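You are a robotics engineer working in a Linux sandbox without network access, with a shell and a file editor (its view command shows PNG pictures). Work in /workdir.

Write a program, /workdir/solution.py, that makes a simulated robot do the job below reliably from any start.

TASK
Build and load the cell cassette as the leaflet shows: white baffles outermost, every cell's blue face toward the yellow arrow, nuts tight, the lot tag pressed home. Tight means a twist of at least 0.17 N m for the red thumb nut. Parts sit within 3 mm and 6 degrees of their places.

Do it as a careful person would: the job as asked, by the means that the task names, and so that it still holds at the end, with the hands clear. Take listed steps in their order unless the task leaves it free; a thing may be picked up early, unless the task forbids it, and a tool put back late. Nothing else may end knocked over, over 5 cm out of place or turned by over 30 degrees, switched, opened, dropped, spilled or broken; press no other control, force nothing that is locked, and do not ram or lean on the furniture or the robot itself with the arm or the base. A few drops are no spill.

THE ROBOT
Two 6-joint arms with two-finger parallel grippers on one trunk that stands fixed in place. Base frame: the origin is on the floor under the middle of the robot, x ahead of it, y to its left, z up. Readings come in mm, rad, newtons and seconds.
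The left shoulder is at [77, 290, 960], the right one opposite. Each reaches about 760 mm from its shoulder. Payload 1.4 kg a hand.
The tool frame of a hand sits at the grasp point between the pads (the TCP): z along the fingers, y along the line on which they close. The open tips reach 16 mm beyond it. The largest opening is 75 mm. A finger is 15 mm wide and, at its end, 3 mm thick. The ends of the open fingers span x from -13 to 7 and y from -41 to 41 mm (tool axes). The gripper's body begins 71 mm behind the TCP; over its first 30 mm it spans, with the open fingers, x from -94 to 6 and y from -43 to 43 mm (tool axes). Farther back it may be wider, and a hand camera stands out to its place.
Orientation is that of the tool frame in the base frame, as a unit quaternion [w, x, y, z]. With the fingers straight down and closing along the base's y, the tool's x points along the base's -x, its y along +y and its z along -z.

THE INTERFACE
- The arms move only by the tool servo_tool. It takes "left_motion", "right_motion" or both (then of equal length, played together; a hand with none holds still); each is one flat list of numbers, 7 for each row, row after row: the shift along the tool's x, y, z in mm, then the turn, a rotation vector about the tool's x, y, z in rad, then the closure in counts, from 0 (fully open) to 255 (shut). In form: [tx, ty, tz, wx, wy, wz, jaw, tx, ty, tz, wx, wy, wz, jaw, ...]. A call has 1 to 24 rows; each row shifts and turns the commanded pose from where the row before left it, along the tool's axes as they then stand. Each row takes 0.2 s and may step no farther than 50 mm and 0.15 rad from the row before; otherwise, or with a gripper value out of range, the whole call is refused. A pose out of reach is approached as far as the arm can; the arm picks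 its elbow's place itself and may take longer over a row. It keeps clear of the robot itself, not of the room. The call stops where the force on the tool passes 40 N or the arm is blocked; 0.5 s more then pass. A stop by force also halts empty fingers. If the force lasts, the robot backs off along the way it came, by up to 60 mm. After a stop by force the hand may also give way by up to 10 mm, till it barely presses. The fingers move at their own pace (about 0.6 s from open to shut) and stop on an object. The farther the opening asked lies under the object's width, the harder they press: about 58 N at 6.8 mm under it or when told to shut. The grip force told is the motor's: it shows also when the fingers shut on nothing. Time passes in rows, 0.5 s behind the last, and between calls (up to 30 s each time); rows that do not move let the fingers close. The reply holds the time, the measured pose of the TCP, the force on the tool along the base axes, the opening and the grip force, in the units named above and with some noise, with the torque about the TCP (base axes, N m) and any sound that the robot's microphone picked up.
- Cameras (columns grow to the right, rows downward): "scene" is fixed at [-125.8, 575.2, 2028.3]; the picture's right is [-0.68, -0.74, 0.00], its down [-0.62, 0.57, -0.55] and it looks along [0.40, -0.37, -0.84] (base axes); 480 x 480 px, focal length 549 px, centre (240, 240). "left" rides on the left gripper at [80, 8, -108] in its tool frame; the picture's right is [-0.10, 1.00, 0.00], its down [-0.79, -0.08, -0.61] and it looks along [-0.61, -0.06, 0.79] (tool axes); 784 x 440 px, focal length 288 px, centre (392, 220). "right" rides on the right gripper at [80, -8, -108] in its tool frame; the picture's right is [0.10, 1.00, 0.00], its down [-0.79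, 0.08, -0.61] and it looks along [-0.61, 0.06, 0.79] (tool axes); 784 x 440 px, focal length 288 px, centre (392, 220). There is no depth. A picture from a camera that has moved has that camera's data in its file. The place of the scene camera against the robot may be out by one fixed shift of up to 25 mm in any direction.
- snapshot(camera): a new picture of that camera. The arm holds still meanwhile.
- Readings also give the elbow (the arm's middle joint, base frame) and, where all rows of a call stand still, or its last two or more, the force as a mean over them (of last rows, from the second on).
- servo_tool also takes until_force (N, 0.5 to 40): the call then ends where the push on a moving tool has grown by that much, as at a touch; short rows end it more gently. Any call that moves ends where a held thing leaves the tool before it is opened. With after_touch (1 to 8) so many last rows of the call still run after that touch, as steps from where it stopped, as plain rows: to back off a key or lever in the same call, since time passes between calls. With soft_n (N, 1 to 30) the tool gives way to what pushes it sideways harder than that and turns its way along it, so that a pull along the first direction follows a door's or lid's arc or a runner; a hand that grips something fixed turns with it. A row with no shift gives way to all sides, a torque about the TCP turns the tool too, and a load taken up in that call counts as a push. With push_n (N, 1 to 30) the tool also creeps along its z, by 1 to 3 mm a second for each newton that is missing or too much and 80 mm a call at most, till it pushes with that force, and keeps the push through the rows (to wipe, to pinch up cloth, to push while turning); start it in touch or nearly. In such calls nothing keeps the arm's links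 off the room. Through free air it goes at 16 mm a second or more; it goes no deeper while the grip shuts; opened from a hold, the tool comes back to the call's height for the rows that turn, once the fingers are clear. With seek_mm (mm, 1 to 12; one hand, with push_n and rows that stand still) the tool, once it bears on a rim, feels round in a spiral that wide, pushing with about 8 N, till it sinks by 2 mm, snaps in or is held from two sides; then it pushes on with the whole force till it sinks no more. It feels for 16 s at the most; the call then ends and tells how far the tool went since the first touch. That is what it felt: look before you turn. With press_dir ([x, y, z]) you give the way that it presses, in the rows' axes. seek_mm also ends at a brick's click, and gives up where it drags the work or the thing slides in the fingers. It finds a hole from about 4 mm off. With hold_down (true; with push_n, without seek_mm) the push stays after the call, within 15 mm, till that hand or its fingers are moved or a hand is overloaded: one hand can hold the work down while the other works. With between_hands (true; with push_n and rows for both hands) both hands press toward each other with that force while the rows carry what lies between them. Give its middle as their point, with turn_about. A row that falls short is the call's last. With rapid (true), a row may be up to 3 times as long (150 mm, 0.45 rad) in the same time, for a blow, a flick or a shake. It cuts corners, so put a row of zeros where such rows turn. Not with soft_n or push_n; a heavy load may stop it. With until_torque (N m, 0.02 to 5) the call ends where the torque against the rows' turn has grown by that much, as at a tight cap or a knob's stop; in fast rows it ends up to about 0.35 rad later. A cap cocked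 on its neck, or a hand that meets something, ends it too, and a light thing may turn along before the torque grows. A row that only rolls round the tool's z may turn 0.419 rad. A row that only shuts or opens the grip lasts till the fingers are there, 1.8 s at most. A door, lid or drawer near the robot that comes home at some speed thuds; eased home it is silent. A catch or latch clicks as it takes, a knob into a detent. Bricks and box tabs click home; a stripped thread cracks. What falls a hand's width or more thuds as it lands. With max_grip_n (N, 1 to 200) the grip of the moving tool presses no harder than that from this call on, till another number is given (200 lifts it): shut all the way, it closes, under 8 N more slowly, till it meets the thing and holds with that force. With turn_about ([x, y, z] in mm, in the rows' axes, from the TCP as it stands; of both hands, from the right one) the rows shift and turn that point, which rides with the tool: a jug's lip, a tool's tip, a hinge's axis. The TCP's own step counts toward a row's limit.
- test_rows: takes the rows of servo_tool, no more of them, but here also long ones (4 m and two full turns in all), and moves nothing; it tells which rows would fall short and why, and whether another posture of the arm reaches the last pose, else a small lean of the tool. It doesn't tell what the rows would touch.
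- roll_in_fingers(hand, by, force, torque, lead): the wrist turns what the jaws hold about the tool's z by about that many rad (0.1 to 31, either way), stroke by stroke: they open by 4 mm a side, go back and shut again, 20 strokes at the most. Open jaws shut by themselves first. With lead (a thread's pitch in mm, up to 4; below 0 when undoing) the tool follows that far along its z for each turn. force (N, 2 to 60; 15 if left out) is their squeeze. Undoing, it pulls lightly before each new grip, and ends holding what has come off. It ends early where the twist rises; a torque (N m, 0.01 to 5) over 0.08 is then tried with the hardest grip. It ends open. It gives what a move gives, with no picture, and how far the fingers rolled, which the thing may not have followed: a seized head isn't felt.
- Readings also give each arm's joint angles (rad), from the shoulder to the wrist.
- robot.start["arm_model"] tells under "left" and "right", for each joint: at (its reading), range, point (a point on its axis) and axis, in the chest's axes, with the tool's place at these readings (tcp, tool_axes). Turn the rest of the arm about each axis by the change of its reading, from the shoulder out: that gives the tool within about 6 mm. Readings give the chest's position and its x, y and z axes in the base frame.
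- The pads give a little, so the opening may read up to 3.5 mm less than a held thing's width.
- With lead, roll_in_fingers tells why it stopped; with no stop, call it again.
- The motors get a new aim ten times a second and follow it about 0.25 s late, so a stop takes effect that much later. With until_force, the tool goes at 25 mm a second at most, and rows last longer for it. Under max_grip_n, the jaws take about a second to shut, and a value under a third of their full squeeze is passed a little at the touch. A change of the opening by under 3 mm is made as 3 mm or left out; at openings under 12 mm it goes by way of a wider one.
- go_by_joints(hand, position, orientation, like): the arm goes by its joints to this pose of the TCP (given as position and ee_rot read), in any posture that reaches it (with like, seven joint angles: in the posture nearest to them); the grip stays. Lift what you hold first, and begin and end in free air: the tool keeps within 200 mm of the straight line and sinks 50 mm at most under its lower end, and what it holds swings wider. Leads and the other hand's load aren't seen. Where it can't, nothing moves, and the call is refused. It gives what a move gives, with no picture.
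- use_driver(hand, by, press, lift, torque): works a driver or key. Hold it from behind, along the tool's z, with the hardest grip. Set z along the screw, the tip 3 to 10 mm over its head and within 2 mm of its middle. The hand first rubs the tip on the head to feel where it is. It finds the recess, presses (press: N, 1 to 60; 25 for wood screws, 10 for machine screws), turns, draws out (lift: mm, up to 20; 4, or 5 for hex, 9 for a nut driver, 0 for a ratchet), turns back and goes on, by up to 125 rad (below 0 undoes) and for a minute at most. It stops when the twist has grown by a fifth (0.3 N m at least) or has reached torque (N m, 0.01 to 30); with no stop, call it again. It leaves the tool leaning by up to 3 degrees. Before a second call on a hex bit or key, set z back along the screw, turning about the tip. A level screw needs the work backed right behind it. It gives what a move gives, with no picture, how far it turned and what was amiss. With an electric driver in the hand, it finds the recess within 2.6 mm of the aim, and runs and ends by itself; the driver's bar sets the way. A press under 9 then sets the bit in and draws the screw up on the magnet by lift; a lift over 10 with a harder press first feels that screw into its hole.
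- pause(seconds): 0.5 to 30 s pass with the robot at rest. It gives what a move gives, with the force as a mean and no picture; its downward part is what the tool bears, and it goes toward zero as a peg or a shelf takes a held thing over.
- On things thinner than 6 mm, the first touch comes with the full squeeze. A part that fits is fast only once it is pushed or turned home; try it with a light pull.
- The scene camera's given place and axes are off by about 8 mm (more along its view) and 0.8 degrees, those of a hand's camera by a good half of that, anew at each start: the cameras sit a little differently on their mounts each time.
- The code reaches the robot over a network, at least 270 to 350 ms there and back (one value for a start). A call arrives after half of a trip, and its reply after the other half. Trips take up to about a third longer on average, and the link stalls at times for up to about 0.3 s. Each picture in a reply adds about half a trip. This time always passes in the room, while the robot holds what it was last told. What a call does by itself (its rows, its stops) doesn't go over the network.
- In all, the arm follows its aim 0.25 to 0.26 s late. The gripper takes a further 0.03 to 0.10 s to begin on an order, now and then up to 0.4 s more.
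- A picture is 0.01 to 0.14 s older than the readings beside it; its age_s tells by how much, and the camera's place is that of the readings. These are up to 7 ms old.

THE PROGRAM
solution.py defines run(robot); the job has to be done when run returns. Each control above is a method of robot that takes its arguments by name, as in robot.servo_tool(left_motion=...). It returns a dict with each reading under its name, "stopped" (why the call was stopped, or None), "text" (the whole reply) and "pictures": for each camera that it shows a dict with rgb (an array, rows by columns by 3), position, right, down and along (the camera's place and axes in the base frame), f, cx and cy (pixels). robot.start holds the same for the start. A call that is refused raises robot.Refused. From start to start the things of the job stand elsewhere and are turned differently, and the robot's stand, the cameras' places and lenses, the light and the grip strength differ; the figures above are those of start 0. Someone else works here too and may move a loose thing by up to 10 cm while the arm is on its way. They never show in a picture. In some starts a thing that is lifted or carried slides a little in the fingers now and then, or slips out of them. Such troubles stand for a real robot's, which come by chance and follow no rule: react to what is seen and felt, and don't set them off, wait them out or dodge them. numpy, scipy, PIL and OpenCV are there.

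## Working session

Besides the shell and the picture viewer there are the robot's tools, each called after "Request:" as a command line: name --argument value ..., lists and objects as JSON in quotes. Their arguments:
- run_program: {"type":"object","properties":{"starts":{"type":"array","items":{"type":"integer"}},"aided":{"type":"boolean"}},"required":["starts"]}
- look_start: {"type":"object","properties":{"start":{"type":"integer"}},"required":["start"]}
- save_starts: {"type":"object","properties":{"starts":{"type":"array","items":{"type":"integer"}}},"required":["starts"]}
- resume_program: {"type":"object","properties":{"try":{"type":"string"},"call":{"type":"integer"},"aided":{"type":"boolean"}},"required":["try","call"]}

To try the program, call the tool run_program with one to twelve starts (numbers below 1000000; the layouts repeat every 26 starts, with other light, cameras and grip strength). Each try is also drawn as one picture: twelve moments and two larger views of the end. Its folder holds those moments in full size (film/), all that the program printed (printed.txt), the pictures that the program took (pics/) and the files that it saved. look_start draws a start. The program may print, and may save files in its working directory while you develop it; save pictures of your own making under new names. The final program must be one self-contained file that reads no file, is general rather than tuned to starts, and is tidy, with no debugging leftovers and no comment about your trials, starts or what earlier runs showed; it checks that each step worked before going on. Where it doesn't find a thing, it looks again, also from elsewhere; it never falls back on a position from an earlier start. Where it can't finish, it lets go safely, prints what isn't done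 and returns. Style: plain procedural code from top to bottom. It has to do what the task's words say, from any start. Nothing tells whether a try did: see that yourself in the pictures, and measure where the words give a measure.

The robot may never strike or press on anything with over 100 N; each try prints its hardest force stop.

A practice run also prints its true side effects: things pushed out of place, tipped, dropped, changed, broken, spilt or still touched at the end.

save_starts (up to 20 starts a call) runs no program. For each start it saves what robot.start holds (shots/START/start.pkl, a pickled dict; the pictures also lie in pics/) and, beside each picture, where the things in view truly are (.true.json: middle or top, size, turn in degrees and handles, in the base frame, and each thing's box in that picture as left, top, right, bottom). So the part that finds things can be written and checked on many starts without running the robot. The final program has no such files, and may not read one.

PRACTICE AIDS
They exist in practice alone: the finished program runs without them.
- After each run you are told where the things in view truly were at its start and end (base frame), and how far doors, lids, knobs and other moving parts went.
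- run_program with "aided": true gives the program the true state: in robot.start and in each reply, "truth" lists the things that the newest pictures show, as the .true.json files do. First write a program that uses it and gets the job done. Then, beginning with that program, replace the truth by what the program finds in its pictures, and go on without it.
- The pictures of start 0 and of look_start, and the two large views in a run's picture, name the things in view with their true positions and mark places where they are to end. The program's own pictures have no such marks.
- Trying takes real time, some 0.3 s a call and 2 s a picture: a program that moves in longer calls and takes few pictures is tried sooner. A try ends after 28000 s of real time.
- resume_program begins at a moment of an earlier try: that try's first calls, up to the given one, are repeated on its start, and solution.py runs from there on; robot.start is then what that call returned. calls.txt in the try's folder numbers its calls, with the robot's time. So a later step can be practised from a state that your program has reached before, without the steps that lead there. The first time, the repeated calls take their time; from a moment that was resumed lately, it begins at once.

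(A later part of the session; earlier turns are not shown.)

View /workdir/v/a.png

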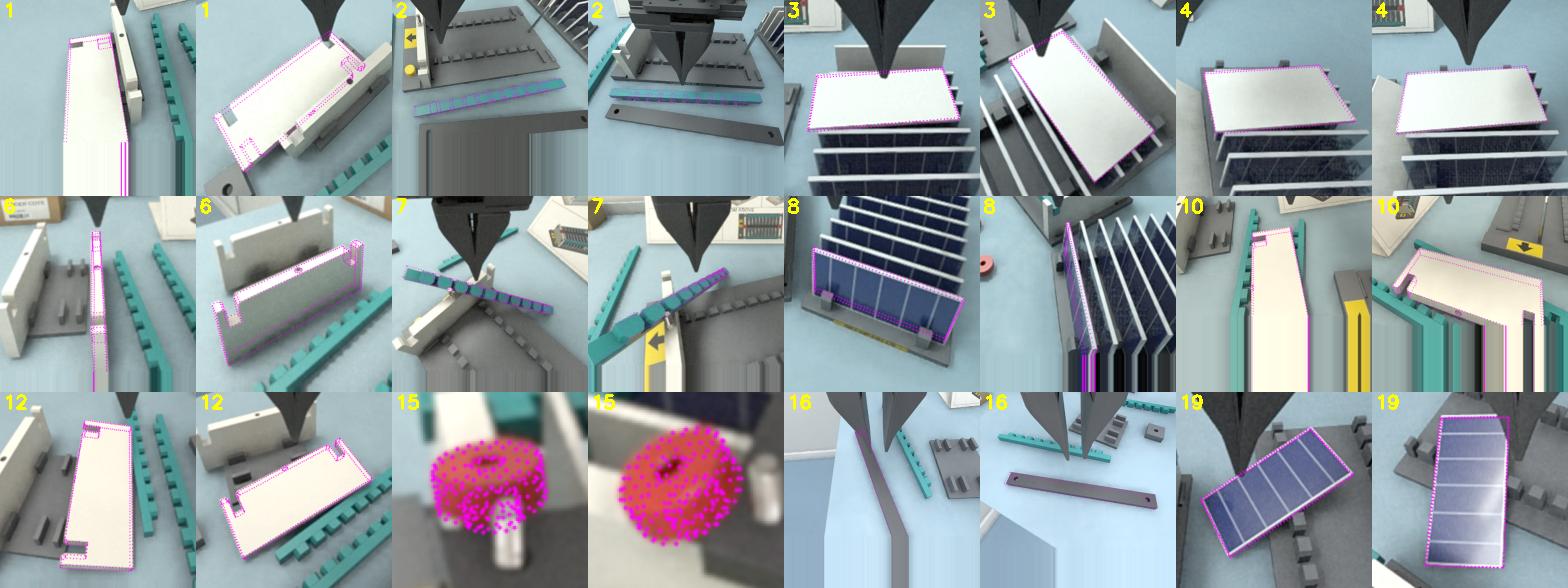

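```bash
cd /workdir && wc -l src/*.py
```

```text
   143 src/10_math.py
   139 src/20_shapes.py
   199 src/30_belief.py
   280 src/40_vision.py
   291 src/45_find.py
   130 src/47_fallen.py
   258 src/50_motion.py
   116 src/55_survey.py
   410 src/60_plan.py
   431 src/70_skills.py
   343 src/75_arrange.py
   172 src/80_job.py
  2912 total
```

```bash
cd /workdir && cat src/10_math.py src/20_shapes.py src/30_belief.py
```

```text
"""Builds and loads the cell cassette.

Every part has a small model made of convex solids. The hand cameras fit these models to the edges
and colours in their pictures, and one Kalman filter keeps the poses of the parts together with the
errors of the arms and of the camera mounts. Lengths are in mm, angles in rad unless they say
otherwise, and a pose is a 4 x 4 matrix.
"""
import contextlib
import itertools
import math

import cv2
import numpy as np
from scipy.optimize import linear_sum_assignment
from scipy.spatial import ConvexHull
from scipy.spatial.transform import Rotation

HANDS = ("left", "right")
SIDE = {"left": 1, "right": -1}
OTHER = {"left": "right", "right": "left"}
TABLE = 740.0
DEG = math.pi / 180
X, Y, Z = 0, 1, 2
rng = np.random.default_rng(0)


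# ---------------------------------------------------------------- poses

def frame(rot, at):
    m = np.eye(4)
    m[:3, :3], m[:3, 3] = rot, at
    return m


def shift(x=0.0, y=0.0, z=0.0):
    m = np.eye(4)
    m[:3, 3] = x, y, z
    return m


def turn(axis, angle):
    i, j = (axis + 1) % 3, (axis + 2) % 3
    m = np.eye(4)
    m[i, i] = m[j, j] = math.cos(angle)
    m[j, i] = math.sin(angle)
    m[i, j] = -m[j, i]
    return m


def on_table(x, y, yaw):
    return shift(x, y, TABLE) @ turn(Z, yaw)


def inverse(m):
    return frame(m[:3, :3].T, -m[:3, :3].T @ m[:3, 3])


def carry(m, points):
    return np.asarray(points, float) @ m[:3, :3].T + m[:3, 3]


def twist(v):
    """The pose that shifts by v[:3] and turns by the rotation vector v[3:]."""
    return frame(cv2.Rodrigues(np.array(v[3:], float))[0], v[:3])


def untwist(m):
    return np.r_[m[:3, 3], Rotation.from_matrix(m[:3, :3]).as_rotvec()]


def adjoint(m):
    """Carries a small twist from the frame m into the frame in which m is given."""
    a = np.zeros((6, 6))
    a[:3, :3] = a[3:, 3:] = m[:3, :3]
    a[:3, 3:] = np.cross(m[:3, 3], m[:3, :3].T).T
    return a


def heading(m):
    return math.atan2(m[1, 0], m[0, 0])


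def wrap(angle):
    return (angle + math.pi) % (2 * math.pi) - math.pi


def norm(v, axis=-1):
    return np.linalg.norm(v, axis=axis)


def spread(mm, degrees):
    """Standard deviations of a twist, from one or three shifts and one or three turns."""
    return np.r_[np.broadcast_to(mm, 3), np.broadcast_to(degrees, 3) * DEG]


DOWN = turn(Y, math.pi)


def tool_at(x, y, z, azimuth=0.0, lean=0.0):
    """A tool pose whose fingers lean from straight down toward the azimuth, away from the camera."""
    return shift(x, y, z) @ turn(Z, azimuth) @ turn(Y, -lean) @ DOWN


# ---------------------------------------------------------------- kinematics

UPPER_ARM, FOREARM, FOREARM_BEND = 264.0, math.hypot(245, 60), math.atan2(60, 245)
LOWEST = np.array([-2.0, -1.3, 0.42, -1.38, 0.2, -1.92])
HIGHEST = np.array([2.4, 1.9, 2.8, 1.40, 2.94, 1.92])


def forward(hand, q):
    """The pose of the TCP as the robot reckons it from the six joints."""
    s = SIDE[hand]
    return (shift(60, 300 * s, 960) @ turn(Z, -s * q[0]) @ shift(20) @ turn(Y, q[1]) @ shift(z=UPPER_ARM)
            @ turn(Y, q[2] - math.pi / 2) @ shift(245, 0, 60) @ turn(Y, q[3] - math.pi / 2) @ shift(z=-74)
            @ turn(X, s * (q[4] - math.pi / 2)) @ turn(Z, s * q[5]) @ DOWN @ shift(44, 0, 166.3))


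def backward(hand, tool):
    """The joints for one or many poses of the TCP. Beyond reach the elbow comes out below its straight angle."""
    s = SIDE[hand]
    tx, tz = np.moveaxis(tool[..., :3, 0], -1, 0), np.moveaxis(tool[..., :3, 2], -1, 0)
    wx, wy, wz = np.moveaxis(tool[..., :3, :] @ (-44, 0, -166.3, 1) - (60, 300 * s, 960), -1, 0)
    azimuth = np.arctan2(wy, wx)
    ca, sa = np.cos(azimuth), np.sin(azimuth)
    side = np.arcsin(np.clip(ca * tz[1] - sa * tz[0], -1, 1))
    pitch = np.arctan2(ca * tz[0] + sa * tz[1], -tz[2])
    cp, sp = np.cos(pitch), np.sin(pitch)
    out, up = np.hypot(wx, wy) - 74 * sp - 20, wz + 74 * cp
    cosine = (out ** 2 + up ** 2 - UPPER_ARM ** 2 - FOREARM ** 2) / (2 * UPPER_ARM * FOREARM)
    bend = np.arccos(np.clip(cosine, -1, 1))
    shoulder = np.arctan2(out, up) - np.arctan2(FOREARM * np.sin(bend), UPPER_ARM + FOREARM * np.cos(bend))
    elbow = bend + FOREARM_BEND - np.sqrt(2 * np.maximum(0, cosine - 1))
    level = np.array([-cp * ca, -cp * sa, -sp])
    roll = np.arctan2((tx * np.cross(tz, level, axis=0)).sum(0), (tx * level).sum(0))
    return np.stack([-s * azimuth, shoulder, elbow, math.pi - pitch - shoulder - elbow,
                     math.pi / 2 + s * side, -s * roll], -1)


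def leeway(q):
    """How far the joints stay inside their working range; the last 100 mm before the arm is straight count as 1 rad."""
    bend = q[..., 2] - FOREARM_BEND
    return np.minimum(np.minimum(q - LOWEST, HIGHEST - q).min(-1), 0.645 * bend * abs(bend) - 0.07)


# ---------------------------------------------------------------- models

COLOURS = ("dark", "white", "teal", "red", "yellow", "blue", "table", "grey")


def box(x0, x1, y0, y1, z0, z1):
    return list(itertools.product((x0, x1), (y0, y1), (z0, z1)))


def slab(x, y, z0, z1):
    return box(-x, x, -y, y, z0, z1)


def tooth(x0, x1, y0, y1, z0, z1, cut0, cut1, rise):
    """A box whose top edges at both x ends are chamfered."""
    return box(x0, x1, y0, y1, z0, z1 - rise) + [(x, y, z1) for x in (x0 + cut0, x1 - cut1) for y in (y0, y1)]


def across(points):
    return [(y, x, z) for x, y, z in points]


def circle(x, y, z, radius, n=24):
    return [(x + radius * math.cos(a), y + radius * math.sin(a), z) for a in np.arange(n) * 2 * math.pi / n]


def rod(x, radius, z0, z1, n=24):
    return circle(x, 0, z0, radius, n) + circle(x, 0, z1, radius, n)


def teeth(y0, y1, z0, z1, end=100.0, bevel=3):
    """A row of teeth that leaves nine slots."""
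    return [tooth(max(22 * k + 2.5, -end), min(22 * k + 19.5, end), y0, y1, z0, z1,
                  3 if k > -5 else bevel, 3 if k < 4 else bevel, 4) for k in range(-5, 5)]


def inside(planes, points, margin=1e-6):
    return (points @ planes[:, :3].T + planes[:, 3] < margin).all(1)


def skin(points, gap):
    """Points all over the surface of a convex solid, about a gap apart."""
    hull = ConvexHull(np.array(points, float))
    found = []
    for a, b, c in hull.points[hull.simplices]:
        n = math.ceil(max(norm(a - b), norm(b - c), norm(c - a)) / gap * 2)
        i, j = np.tril_indices(n + 1)
        found.append(a + np.outer(i / n, b - a) + np.outer(j / n, c - b))
    found = np.concatenate([hull.points] + found)
    return found[np.unique((found / gap).round(), axis=0, return_index=True)[1]]


def model(solids, marks=(), step=4.0, sharp=0.85):
    """Prepares a model from convex solids and drawn outlines, each given as (points, colour).

    A colour may be a dict by face normal. The edges are sampled; each sample has a probe inside
    both of its faces, where the picture should show that face's colour.
    """
    hulls = [ConvexHull(np.array(points, float)) for points, _ in solids]
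    planes = [np.unique(hull.equations.round(7), axis=0) for hull in hulls]
    lines = []
    for hull, (_, colour) in zip(hulls, solids):
        for i, j in np.ndindex(hull.neighbors.shape):
            other = hull.neighbors[i, j]
            normals = hull.equations[[i, other], :3]
            if other > i and normals[0] @ normals[1] < 0.99999:
                a, b = hull.points[np.delete(hull.simplices[i], j)]
                inward = np.cross(normals, b - a) / norm(b - a)
                inward *= -np.sign((inward * normals[::-1]).sum(1))[:, None]
                paint = [colour.get(tuple(n.round().astype(int))) if isinstance(colour, dict) else colour
                         for n in normals]
                inward *= np.minimum(((hull.points - a) @ inward.T).max(0) / 2, 7)[:, None]
                lines.append((a, b, normals, inward, paint, False))
    for points, colour in marks:
        points = np.array(points, float)
        for a, b in zip(points, np.roll(points, -1, 0)):
            inward = 2 * np.cross((0, 0, 1), b - a) / norm(b - a)
            lines.append((a, b, np.eye(3)[[2, 2]], np.array([inward, inward]), [colour, None], True))
    rows = []
    for a, b, normals, inward, paint, drawn in lines:
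        n = max(1, round(norm(b - a) / step))
        paint = [COLOURS.index(c) if c else -1 for c in paint]
        rows += [(a + (b - a) * (k + 0.5) / n, (b - a) / n, normals, inward, paint, drawn) for k in range(n)]
    at, along, normals, inward, paint, drawn = (np.array(column) for column in zip(*rows))
    ring = [at + 0.2 * (math.cos(a) * normals[:, 0] + math.sin(a) * inward[:, 0] / norm(inward[:, :1]))
            for a in np.arange(24) * math.pi / 12 + 0.01]
    buried = sum(np.any([inside(p, r) for p in planes], 0).astype(int) for r in ring)
    smooth = ~drawn & ((normals[:, 0] * normals[:, 1]).sum(1) > sharp)
    keep = drawn | (buried < 12) | (~smooth & (buried > 12) & (buried < 23))
    probes = at[:, None] + inward
    covered = np.any([inside(p, (probes + 0.2 * normals).reshape(-1, 3)) for p in planes], 0)
    paint[covered.reshape(-1, 2)] = -1
    boxes = np.array([(hull.min_bound, hull.max_bound) for hull in hulls])
    return {"at": at[keep], "along": along[keep], "normals": normals[keep], "probes": probes[keep],
            "paint": paint[keep], "smooth": smooth[keep], "planes": planes, "boxes": boxes,
            "low": boxes.min((0, 1)), "high": boxes.max((0, 1)), "solids": [hull.points for hull in hulls],
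            "skin": np.concatenate([skin(hull.points, 2.5 * step) for hull in hulls])}


def base_model():
    solids = [(box(-156, 130, -84, 84, 0, 10), "dark"), (box(-156, -126, -84, 84, 10, 16), "dark")]
    for k in (-1, 1):
        solids += [(t, None) for t in teeth(35 * k, 45 * k, 10, 20)]
        solids.append((rod(STUD * k, 3, 10, STUD_TOP - 0.9, 16), None))
        for x in (-STUD, STUD):
            solids.append((tooth(x + 6.5, x + 11.5, 48 * k, 72 * k, 10, 16, 2.5, 0, 3), None))
            solids.append((tooth(x - 11.5, x - 6.5, 48 * k, 72 * k, 10, 16, 0, 2.5, 3), None))
    label = [(-154, -5, 16.1), (-128, -5, 16.1), (-128, 45.4, 16.1), (-154, 45.4, 16.1)]
    return model(solids, [(label, "yellow"), (circle(*TAG_HOLE, 16.1, 4.4, 12), None)])


def finger_model(k):
    """A finger whose pad lies in the plane y = 0 and whose back is on the side k."""
    tip = [(7.3, 3, 14.5), (7.3, 0, 14.8), (-3.9, 3, 14.7), (-3.9, 0, 15), (-16.7, 0, 0.3), (-16.7, 3, 0.3)]
    knuckle = [(7.4, 7.7, -12.6), (7.4, 0, -12.6), (-28.4, 0.8, -12.6)]
    root = [(7.6, 25.2, -54.9), (7.3, 25.4, -65.9), (7.3, 0, -65.9), (-57, 25.2, -66.6), (-67, 3.3, -55), (-67, 3.3, -66)]
    return model([(np.array(solid) * (1, k, 1), "dark") for solid in (tip + knuckle, knuckle + root)], step=2, sharp=-2)


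STUD, STUD_TOP, PITCH, TAG_HOLE = 114.0, 101.0, 22.0, (-141.3, -55.3)
UP, FRONT, BACK = (0, 0, 1), (-1, 0, 0), (1, 0, 0)
MODELS = {
    "base": base_model(),
    "rack": model([(slab(104, 70, 0, 8), "dark")] + [(t, None) for k in (-1, 1) for t in teeth(40 * k, 50 * k, 8, 30, bevel=0)]),
    "stand": model([(slab(45, 60, 0, 8), "dark")] + [(box(x + 6.5 * i, x + 12.5 * i, 28 * k, 52 * k, 8, 23.5), "dark")
                                                     for x, i, k in itertools.product((-27, 27), (-1, 1), (-1, 1))]),
    "block": model([(slab(18, 18, 0, 16), "dark")], [(circle(0, 0, 16.1, 4.9, 12), None)], step=3),
    "end plate": model([(solid, {UP: "white", FRONT: "grey", BACK: "grey"}) for solid in (
        slab(6, 84, 0, 44), across(tooth(-65, 65, -6, 6, 44, 66, 2, 2, 3)), across(tooth(76, 84, -6, 6, 44, 66, 2, 0, 3)),
        across(tooth(-84, -76, -6, 6, 44, 66, 0, 2, 3)))], [(circle(0, 0, 66.1, 3.8, 12), None)], step=3),
    "comb": model([(solid, "teal") for solid in [box(-124, 124, -8.9, 0.6, 0, 14)] + teeth(0.6, 9, 0, 14, 101.5)], step=3),
    "cell": model([(slab(1.5, 64, 0, 64), {UP: "white", FRONT: "blue", BACK: "grey"})], step=3),
    "baffle": model([(slab(1.5, 64, 0, 64), {UP: "white", FRONT: "grey", BACK: "grey"})], step=3),
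    "bar": model([(slab(128, 11, 0, 10), "dark")], [(circle(k * STUD, 0, 10.1, 3.8, 12), None) for k in (-1, 1)]),
    "nut": model([(rod(0, 12.5, 5, 14), "red"), (rod(0, 6.5, 0, 5, 16), None)], [(circle(0, 0, 14.1, 3.7, 12), None)], step=3),
    "tag": model([(rod(0, 8.4, 0.3, 13.7), "yellow"), (rod(0, 3.8, -9, 0.3, 16) + circle(0, 0, -10, 3, 16), "yellow")], step=2),
}


# ---------------------------------------------------------------- what is known, and how well

parent, local, shape, place_in_state = {}, {}, {}, {}
arm_error = {hand: np.zeros(15) for hand in HANDS}
joints, seen_from, table_colour, listed_mount, listed_shift = {}, {}, {}, {}, {}
state = {"cov": np.zeros((0, 0)), "leaflet": [], "snapped": False}
ARM_SPREAD = np.r_[np.full(6, 3.5 * DEG), np.full(3, 2 * DEG), spread(40, 0.5)]
ARM_MISFIT = spread(1.0, 0.2)


def joint_error(q, e):
    """By how much the links stand off the joint readings q, through offsets and sag."""
    upper, fore = np.sin(q[..., 1:2]) - 0.5, np.sin(q[..., 1:2] + q[..., 2:3] - FOREARM_BEND) - 0.9
    return e[:6] + upper * (0, e[6], 0, 0, 0, 0) + fore * (0, e[7], e[8], 0, 0, 0)


def trunk_error(e):
    return shift(60, 0, 960) @ twist(e[9:]) @ shift(-60, 0, -960)


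def true_tool(hand, q, error=None):
    """Where the TCP truly is at these joint readings."""
    e = arm_error[hand] if error is None else error
    return trunk_error(e) @ forward(hand, q + joint_error(q, e))


def joints_for(hand, tool):
    """The joint readings at which the TCP is truly at this pose, or at each of many."""
    e = arm_error[hand]
    q = links = backward(hand, inverse(trunk_error(e)) @ tool @ inverse(local[hand]))
    for _ in range(3):
        q = links - joint_error(q, e)
    return q


def set_joints(hand, q):
    joints[hand] = q
    local[hand + " arm"] = true_tool(hand, q)


def world(name):
    return local[name] if parent[name] is None else world(parent[name]) @ local[name]


def middle(name):
    return carry(world(name), (shape[name]["low"] + shape[name]["high"]) / 2)


def lineage(name):
    return [] if name is None else [name] + lineage(parent[name])


def family(name):
    """The things that are modelled and ride on this one, itself included."""
    return [n for n in shape if name in lineage(n)]


def put(name, holder, pose, sigma=0.0, about=None):
    """Sets a thing's pose in its holder's frame and forgets what was known of it."""
    if name not in place_in_state:
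        size, n = (15 if name.endswith(" arm") else 6), len(state["cov"])
        place_in_state[name] = slice(n, n + size)
        state["cov"] = np.pad(state["cov"], (0, size))
    parent[name], local[name] = holder, pose
    state["cov"][place_in_state[name], :] = state["cov"][:, place_in_state[name]] = 0
    loosen(name, sigma, about)


def loosen(name, sigma, about=None):
    """Adds uncertainty to a thing, along its own axes or those of a frame given in the world."""
    part = place_in_state[name]
    added = np.eye(part.stop - part.start) * np.square(sigma)
    if about is not None:
        a = adjoint(inverse(world(name)) @ about)
        added = a @ added @ a.T
    state["cov"][part, part] += added


def loosen_on_table(name, mm, degrees):
    loosen(name, spread((mm, mm, 0.1), (0.03, 0.03, degrees)), shift(*world(name)[:3, 3]))


def remember():
    return dict(local), dict(arm_error), state["cov"].copy()


def restore(memory):
    local.update(memory[0])
    arm_error.update(memory[1])
    state["cov"] = memory[2].copy()


def nudge(step):
    for name, part in place_in_state.items():
        if name.endswith(" arm"):
            hand = name.split()[0]
            arm_error[hand] = arm_error[hand] + step[part]
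            set_joints(hand, joints[hand])
        elif step[part].any():
            local[name] = local[name] @ twist(step[part])


def arm_jacobian(hand):
    back = inverse(local[hand + " arm"])
    columns = []
    for e in np.eye(15) * 1e-5:
        d = back @ true_tool(hand, joints[hand], arm_error[hand] + e)
        columns.append(np.r_[d[:3, 3], d[2, 1], d[0, 2], d[1, 0]] / 1e-5)
    return np.array(columns).T


def arm_jacobians():
    return {hand + " arm": arm_jacobian(hand) for hand in HANDS}


def sensitivity(name, eye, arms):
    """How each number of the state moves a thing against a camera, as a twist in the thing's frame."""
    a, back = np.zeros((6, len(state["cov"]))), inverse(world(name))
    for sign, leaf in ((1, name), (-1, eye)):
        for node in lineage(leaf):
            block = sign * adjoint(back @ world(node))
            a[:, place_in_state[node]] += block @ arms[node] if node in arms else block
    return a


def tie(name, eye, arms):
    """Lets a thing's place on the table share the doubt about the camera that it was read from."""
    level, part = adjoint(inverse(world(name)) @ shift(*world(name)[:3, 3])), place_in_state[name]
    f = np.eye(len(state["cov"]))
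    f[part] -= level @ np.diag([1, 1, 0, 0, 0, 1]) @ np.linalg.inv(level) @ sensitivity(name, eye, arms)
    state["cov"] = f @ state["cov"] @ f.T


def set_opening(hand, width):
    for k, name in ((1, " finger a"), (-1, " finger b")):
        local[hand + name] = shift(y=k * SIDE[hand] * width / 2)


def kind(name):
    return name.rstrip(" 0123456789")


def add(name, holder, pose, sigma=0.0, body=None):
    shape[name] = body or MODELS[kind(name)]
    put(name, holder, pose, sigma)


def relabel(name, symmetry):
    """Gives a thing another pose in which it looks the same."""
    part, change = place_in_state[name], adjoint(inverse(symmetry))
    local[name] = local[name] @ symmetry
    state["cov"][part, :] = change @ state["cov"][part, :]
    state["cov"][:, part] = state["cov"][:, part] @ change.T


def usual_joints(hand):
    return backward(hand, tool_at(400, 220 * SIDE[hand], 860))


def doubt_arm(hand, share):
    """An arm's errors may turn the tool by degrees, but they shift the TCP only a little."""
    put(hand + " arm", None, np.eye(4), share * ARM_SPREAD)
    set_joints(hand, usual_joints(hand))
    part = place_in_state[hand + " arm"]
    cov, slope = state["cov"][part, part], arm_jacobian(hand)[:3]
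    cov -= cov @ slope.T @ np.linalg.solve(slope @ cov @ slope.T + (7 * share) ** 2 * np.eye(3), slope @ cov)


def recentre():
    """Shifts and turns all that is known so that both TCPs are about where the robot reads them."""
    believed = np.array([true_tool(hand, usual_joints(hand))[:3, 3] for hand in HANDS])
    dx, dy, _ = believed[0] - believed[1]
    move = shift(400) @ turn(Z, math.atan2(dx, dy)) @ shift(*-believed.mean(0)[:2])
    for hand in HANDS:
        e = arm_error[hand]
        arm_error[hand] = np.r_[e[:9], untwist(shift(-60, 0, -960) @ move @ trunk_error(e) @ shift(60, 0, 960))]
        doubt_arm(hand, 0.4)
    for name in shape:
        if parent[name] is None:
            put(name, None, move @ local[name])
            loosen_on_table(name, 8, 2)


def add_hand(hand):
    s = SIDE[hand]
    doubt_arm(hand, 1.0)
    put(hand, hand + " arm", np.eye(4))
    put(hand + " eye", hand, listed_mount[hand], spread((5, 5, 7), 0.6))
    add(hand + " finger a", hand, np.eye(4), body=finger_model(s))
    add(hand + " finger b", hand, np.eye(4), body=finger_model(-s))
    for finger, k in ((" a", s), (" b", -s)):
        heel = [(x, y * k, z) for x, z, thick in ((-44, -27, 12), (-94, -52, 22), (-94, -66, 22), (-50, -66, 22)) for y in (0, thick)]
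        add(hand + " heel" + finger, hand + " finger" + finger, np.eye(4), body=model([(heel, None)], step=2))
    add(hand + " carriage", hand + " finger a", np.eye(4), body=model([(box(-50, 10, -37 * s, 23 * s, -77, -66), None)]))
    add(hand + " body", hand, np.eye(4), body=model([(box(-94, 9, -43, 43, -240, -73), None),
                                                     (box(9, 62, 2 * s, 14 * s, -132, -120), None)], step=5))
    add(hand + " camera", hand + " eye", np.eye(4), body=model([(slab(14, 14, -26, -2), None)]))
```

```bash
cd /workdir && cat src/40_vision.py
```

```text
# ---------------------------------------------------------------- pictures

def camera_pose(hand, picture):
    u, _, v = np.linalg.svd(np.array([picture["right"], picture["down"], picture["along"]]).T)
    return frame(u @ v, picture["position"] - listed_shift[hand])


def distances(mask):
    return cv2.distanceTransform((~mask).astype(np.uint8), cv2.DIST_L2, 3).clip(0, 1000)


def learn_table_colour(view):
    """The bare table has the commonest of the bright colours in the work area."""
    spots = np.array(list(itertools.product(range(340, 640, 8), range(-480, 480, 8), [TABLE])))
    uv = project(view, carry(inverse(world(view["hand"] + " eye")), spots)).astype(int)
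    uv = uv[in_picture(view, uv)]
    pixels = view["image"][uv[:, 1], uv[:, 0]]
    pixels = pixels[pixels[:, 1:].min(1) > 0.6 * np.percentile(pixels[:, 1:].min(1), 95)]
    table_colour[view["hand"]] = np.median(pixels[pixels[:, 2] >= pixels[:, 0]], 0)


def colour_masks(view):
    """Sorts the pixels by their colour against that of the table, in the order of COLOURS."""
    c = np.log((view["image"] + 8) / (table_colour[view["hand"]] + 8))
    light, warm, green = c.mean(2), c[..., 0] - c[..., 2], c[..., 1] - (c[..., 0] + c[..., 2]) / 2
    bare = (abs(warm) < 0.12) & (abs(green) < 0.07) & (light > -0.6)
    nearby = [cv2.blur(cv2.blur(layer.astype(np.float32), (81, 81)), (81, 81)) for layer in (light * bare, bare)]
    light = light - nearby[0] / (nearby[1] + 0.01)
    neutral = (warm > 0.1) & (warm < 0.75) & (abs(green) < 0.2)
    return [(light < -0.75) | (neutral & (light < -0.08)), neutral & (light > -0.08), (green > 0.2) & (warm < 0.1),
            (warm > 0.65) & (green < -0.17), (warm > 0.9) & (green > 0.2),
            (light < -0.4) & (warm < 0.05) & (green < -0.05), bare, neutral]


def make_view(hand, picture, width):
    """Takes in a picture: the distance of each pixel to edges of eight directions and to each colour."""
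    image = cv2.GaussianBlur(picture["rgb"].astype(np.float32), (0, 0), 0.7)
    view = {"hand": hand, "image": image, "width": width, "f": picture["f"], "anchored": False,
            "centre": np.array([picture["cx"], picture["cy"]]) - 0.5,
            "joints": backward(hand, camera_pose(hand, picture) @ inverse(listed_mount[hand]))}
    stand_at(view)
    if hand not in table_colour:
        learn_table_colour(view)
    view["floor"] = 0.35 * float(table_colour[hand].mean())
    scale = (1 / (cv2.blur(image.mean(2), (5, 5)) + view["floor"]))[..., None] / 4
    gx, gy = cv2.Sobel(image, cv2.CV_32F, 1, 0) * scale, cv2.Sobel(image, cv2.CV_32F, 0, 1) * scale
    view["faint"] = max(0.03, 3 * float(np.median(np.sqrt((gx ** 2 + gy ** 2).sum(2)))))
    edges = cv2.Canny((gx * 4000).astype(np.int16), (gy * 4000).astype(np.int16),
                      2400 * view["faint"], 4000 * view["faint"], L2gradient=True) > 0
    angle = np.arctan2(2 * (gx * gy).sum(2), (gx ** 2 - gy ** 2).sum(2))[edges]
    maps = []
    for k in range(8):
        alike = edges.copy()
        alike[edges] = abs(wrap(angle - k * math.pi / 4)) < 0.75
        maps.append(distances(alike))
    view["maps"] = np.array(maps + [distances(mask) for mask in colour_masks(view)])
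    return view


def stand_at(view):
    """Puts the arm where it took the picture. Its unmodelled error fades as the posture changes."""
    hand = view["hand"]
    kept = math.exp(-norm(view["joints"] - seen_from.get(hand, 9)) / 0.6)
    part = place_in_state[hand]
    state["cov"][part, :] *= kept
    state["cov"][:, part] *= kept
    local[hand] = twist(untwist(local[hand]) * kept)
    loosen(hand, ARM_MISFIT * math.sqrt(1.02 - kept ** 2))
    seen_from[hand] = view["joints"]
    set_joints(hand, view["joints"])
    set_opening(hand, view["width"])


def project(view, points):
    return points[..., :2] / np.maximum(points[..., 2:], 5) * view["f"] + view["centre"]


def tangents(points, along):
    t = along[..., :2] * points[..., 2:] - points[..., :2] * along[..., 2:]
    return t / (norm(t)[..., None] + 1e-9)


def directions(points, along):
    """In which of the eight directions these edges run in the picture."""
    t = tangents(points, along)
    return np.round(np.arctan2(t[..., 0], -t[..., 1]) * 8 / math.pi).astype(int) % 8


def in_picture(view, uv, border=4):
    height, width = view["image"].shape[:2]
    return (uv[..., 0] > border) & (uv[..., 0] < width - border - 1) & (uv[..., 1] > border) \
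        & (uv[..., 1] < height - border - 1)


def behind(body, points, eye, margin):
    """Which points a model hides from the eye, all in the model's frame."""
    hidden = np.zeros(len(points), bool)
    with np.errstate(divide="ignore", invalid="ignore"):
        ends = (np.array([body["low"] - 2, body["high"] + 2])[:, None] - points) / (eye - points)
        near = np.flatnonzero(np.maximum(ends.min(0).max(1), 0) < np.minimum(ends.max(0).min(1), 1))
        points = points[near]
        for planes in body["planes"] if len(near) else ():
            rate = planes[:, :3] @ (eye - points).T
            t = (margin - planes[:, 3:] - planes[:, :3] @ points.T) / rate
            hidden[near] |= np.where(rate < 0, t, 0).max(0).clip(0) < np.where(rate >= 0, t, 1).min(0).clip(None, 1)
    return hidden


def unhidden(name, points, eye, blockers):
    """The indices of those points of a thing that none of the blockers hides from the point eye."""
    k, pose = np.arange(len(points)), world(name)
    for other in blockers:
        if len(k):
            back = inverse(world(other))
            k = k[~behind(shape[other], carry(back @ pose, points[k]), carry(back, eye), -0.05 if other == name else 0.7)]
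    return k


def exposed(name, eye, blockers, view=None):
    """The edge samples of a thing that show from the point eye, and the colour probes beside them."""
    m, pose = shape[name], world(name)
    rays = carry(inverse(pose), eye) - m["at"]
    facing = (m["normals"] * rays[:, None]).sum(2) / norm(rays)[:, None]
    k = np.flatnonzero(np.where(m["smooth"], facing.prod(1) < 0, facing.max(1) > 0))
    if view:
        points = carry(inverse(world(view["hand"] + " eye")) @ pose, m["at"][k])
        k = k[(points[:, 2] > 15) & in_picture(view, project(view, points))]
    k = k[unhidden(name, m["at"][k], eye, blockers)]
    painted = (m["paint"][k] >= 0) & (facing[k] > 0.33)
    probes = m["probes"][k][painted]
    shown = unhidden(name, probes, eye, blockers)
    return {"at": m["at"][k], "along": m["along"][k], "probes": probes[shown], "paint": m["paint"][k][painted][shown]}


def visible(view, name):
    return exposed(name, world(view["hand"] + " eye")[:3, 3], set(shape) - astray | {name}, view)


def closeness(view, sample, rots, ats, blur, ignored=None):
    """For many poses in the camera's frame: how near the samples fall to fitting edges and colours."""
    rots = rots.transpose(0, 2, 1).astype(np.float32)
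    points = sample["at"].astype(np.float32) @ rots + ats[:, None].astype(np.float32)
    direction = directions(points, sample["along"].astype(np.float32) @ rots)
    probes = sample["probes"].astype(np.float32) @ rots + ats[:, None].astype(np.float32)
    scores = []
    for where, layer in ((points, direction), (probes, 8 + sample["paint"])):
        if where.shape[1]:
            uv = project(view, where).round().astype(int)
            usable = in_picture(view, uv, 0)
            u, v = uv[..., 0] * usable, uv[..., 1] * usable
            if ignored is not None:
                usable &= ~ignored[v, u]
            scores.append(np.where(usable, 1 / (1 + (view["maps"][layer, v, u] / blur) ** 2), 0.3).mean(1))
    return np.mean(scores, 0)


def thinned(sample, count):
    edge = rng.permutation(len(sample["at"]))[:count]
    probe = rng.permutation(len(sample["paint"]))[:count // 2]
    return {key: values[edge if key in ("at", "along") else probe] for key, values in sample.items()}


def gathered(pose, samples):
    """The samples of several things in one frame."""
    parts = []
    for name, s in samples.items():
        m = inverse(pose) @ world(name)
        parts.append((carry(m, s["at"]), s["along"] @ m[:3, :3].T, carry(m, s["probes"]), s["paint"]))
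    return dict(zip(("at", "along", "probes", "paint"), map(np.concatenate, zip(*parts))))


def search(view, sample, seen, cov):
    """The twist within the uncertainty cov that lays the samples best onto the picture."""
    values, vectors = np.linalg.eigh(cov)
    root = vectors * np.sqrt(values.clip(0))
    sample = thinned(sample, 240)
    start = project(view, carry(seen, sample["at"]))
    reach = math.sqrt(sum(np.median(norm(project(view, carry(seen @ twist(c), sample["at"])) - start)) ** 2
                          for c in root.T))
    count = int(min(1200, 100 + 50 * reach))
    best, size = np.zeros((1, 6)), 1.2
    while size * reach > 0.7:
        draws = np.r_[best, best[rng.integers(len(best), size=count)] + size * rng.normal(size=(count, 6))]
        steps = draws @ root.T
        score = closeness(view, sample, seen[:3, :3] @ Rotation.from_rotvec(steps[:, 3:]).as_matrix(),
                          carry(seen, steps[:, :3]), max(1.5, 0.3 * size * reach)) - 0.003 * (draws ** 2).sum(1)
        best = draws[np.argsort(-score)[:count // 16]]
        size *= 0.65
    return root @ best[0]


def edge_offsets(view, uv, t, reach):
    """Looks across each projected edge for the nearest good step in the picture: offset, strength and contrast.

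    Blur moves a step toward its darker side by about a pixel times the contrast; that is taken off.
    """
    n = np.c_[-t[:, 1], t[:, 0]]
    s = np.arange(-2 * reach - 1.5, 2 * reach + 1.6, 0.5)
    strip = 0
    for aside in (-1.2, 0, 1.2):
        at = ((uv + aside * t)[:, None] + s[:, None] * n[:, None]).astype(np.float32)
        strip = strip + cv2.remap(view["image"], at, None, cv2.INTER_LINEAR, borderMode=cv2.BORDER_REPLICATE) / 3
    rise = norm(strip[:, 4:] - strip[:, :-4])
    strength = rise[:, 1:-1] / (strip[:, 3:-3].mean(2) + view["floor"]) / view["faint"]
    peak = (rise[:, 1:-1] > rise[:, :-2]) & (rise[:, 1:-1] >= rise[:, 2:]) & (strength > 0.8)
    merit = peak * np.sqrt(strength) * np.exp(-0.5 * (s[3:-3] / reach) ** 2)
    i, j = np.arange(len(uv)), merit.argmax(1)
    a, b, c = rise[i, j], rise[i, j + 1], rise[i, j + 2]
    before, after = strip[i, j].mean(1), strip[i, j + 6].mean(1)
    contrast = (before - after) / (before + after + 10)
    return s[j + 3] + 0.25 * (a - c) / np.minimum(a - 2 * b + c, -1e-6) - contrast, strength[i, j] * peak[i, j], contrast


def evidence(view, sample, seen, reach):
    """What the edges say about a thing's pose: information matrix, pull, and how well they agree.

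    The edges of the worst of the three directions count for half of that, so that a shift along a
    long thing shows. Blur lets a thing look a little larger or smaller, so its size tells its
    distance only roughly.
    """
    points, along = carry(seen, sample["at"]), sample["along"] @ seen[:3, :3].T
    uv, t = project(view, points), tangents(points, along)
    length = norm(project(view, points + along) - uv)
    offset, strength, contrast = edge_offsets(view, uv, t, reach)
    n = np.c_[-t[:, 1], t[:, 0]]
    pull = np.c_[n, -(n * points[:, :2]).sum(1) / points[:, 2]] * view["f"] / points[:, 2:] @ seen[:3, :3]
    jac = np.c_[pull, np.cross(sample["at"], pull)]
    weight = np.minimum(length / 12, 1) * np.minimum(strength / 3, 1) / (1 + (offset / (0.6 * reach)) ** 2) ** 2 / 0.3
    met, axis = length * ((strength > 0) & (abs(offset) < 1.1)), abs(sample["along"]).argmax(1)
    agree = (met.sum() / length.sum() + ((np.bincount(axis, met) + 13) / (np.bincount(axis, length) + 15)).min()) / 2
    swell = (n * (uv - uv.mean(0))).sum(1) / (norm(uv - uv.mean(0)).mean() + 1)
    jac = np.c_[jac, 0.25 * swell, 0.4 * contrast]
    info, pull = jac.T @ (jac * weight[:, None]), jac.T @ (weight * offset)
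    gain = info[:6, 6:] @ np.linalg.inv(info[6:, 6:] + np.eye(2))
    return info[:6, :6] - gain @ info[6:, :6], pull[:6] - gain @ pull[6:], agree, length.sum()


def fit(view, names):
    """Fits things that move together, the first leading, and updates the state.

    Returns for each: the share of its edges that are met, that of its colours, and its edges' length.
    """
    hand = view["hand"]
    eye = hand + " eye"
    result = {name: (0.0, 0.0, 0.0) for name in names}
    sample = gathered(world(names[0]), {name: visible(view, name) for name in names})
    if len(sample["at"]) < 8:
        return result
    cov = state["cov"]
    a = sensitivity(names[0], eye, arm_jacobians())
    doubt = a @ cov @ a.T + np.diag(spread(0.05, 0.01) ** 2)
    moved = cov @ a.T @ np.linalg.solve(doubt, search(view, sample, inverse(world(eye)) @ world(names[0]), doubt))
    nudge(moved)
    for i, reach in enumerate((3.0, 2.2, 1.6, 1.2, 1.2)):
        if i in (0, 3):
            samples = {name: s for name in names for s in [visible(view, name)] if len(s["at"]) > 3}
            arms = arm_jacobians()
            slopes = {name: sensitivity(name, eye, arms) for name in samples}
        info, pull = np.zeros_like(cov), np.zeros(len(cov))
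        for name, s in samples.items():
            seen = inverse(world(eye)) @ world(name)
            h, g, agree, length = evidence(view, s, seen, reach)
            info += slopes[name].T @ h @ slopes[name]
            pull += slopes[name].T @ g
            uv = project(view, carry(seen, s["probes"])).round().astype(int)
            k = in_picture(view, uv, 0)
            shaded = np.where(s["paint"][k] == COLOURS.index("white"), COLOURS.index("grey"), s["paint"][k])
            coloured = (view["maps"][8 + shaded, uv[k, 1], uv[k, 0]] < 1.2).mean() if k.sum() > 3 else agree
            result[name] = (agree, coloured, length)
        used = np.flatnonzero(info.any(0))
        info = info[np.ix_(used, used)]
        gain = cov[:, used] @ np.linalg.inv(np.eye(len(used)) + info @ cov[np.ix_(used, used)])
        step = gain @ (pull[used] + info @ moved[used]) - moved
        nudge(step)
        moved += step
    cov = cov - gain @ info @ cov[used]
    state["cov"] = (cov + cov.T) / 2
    return result
```

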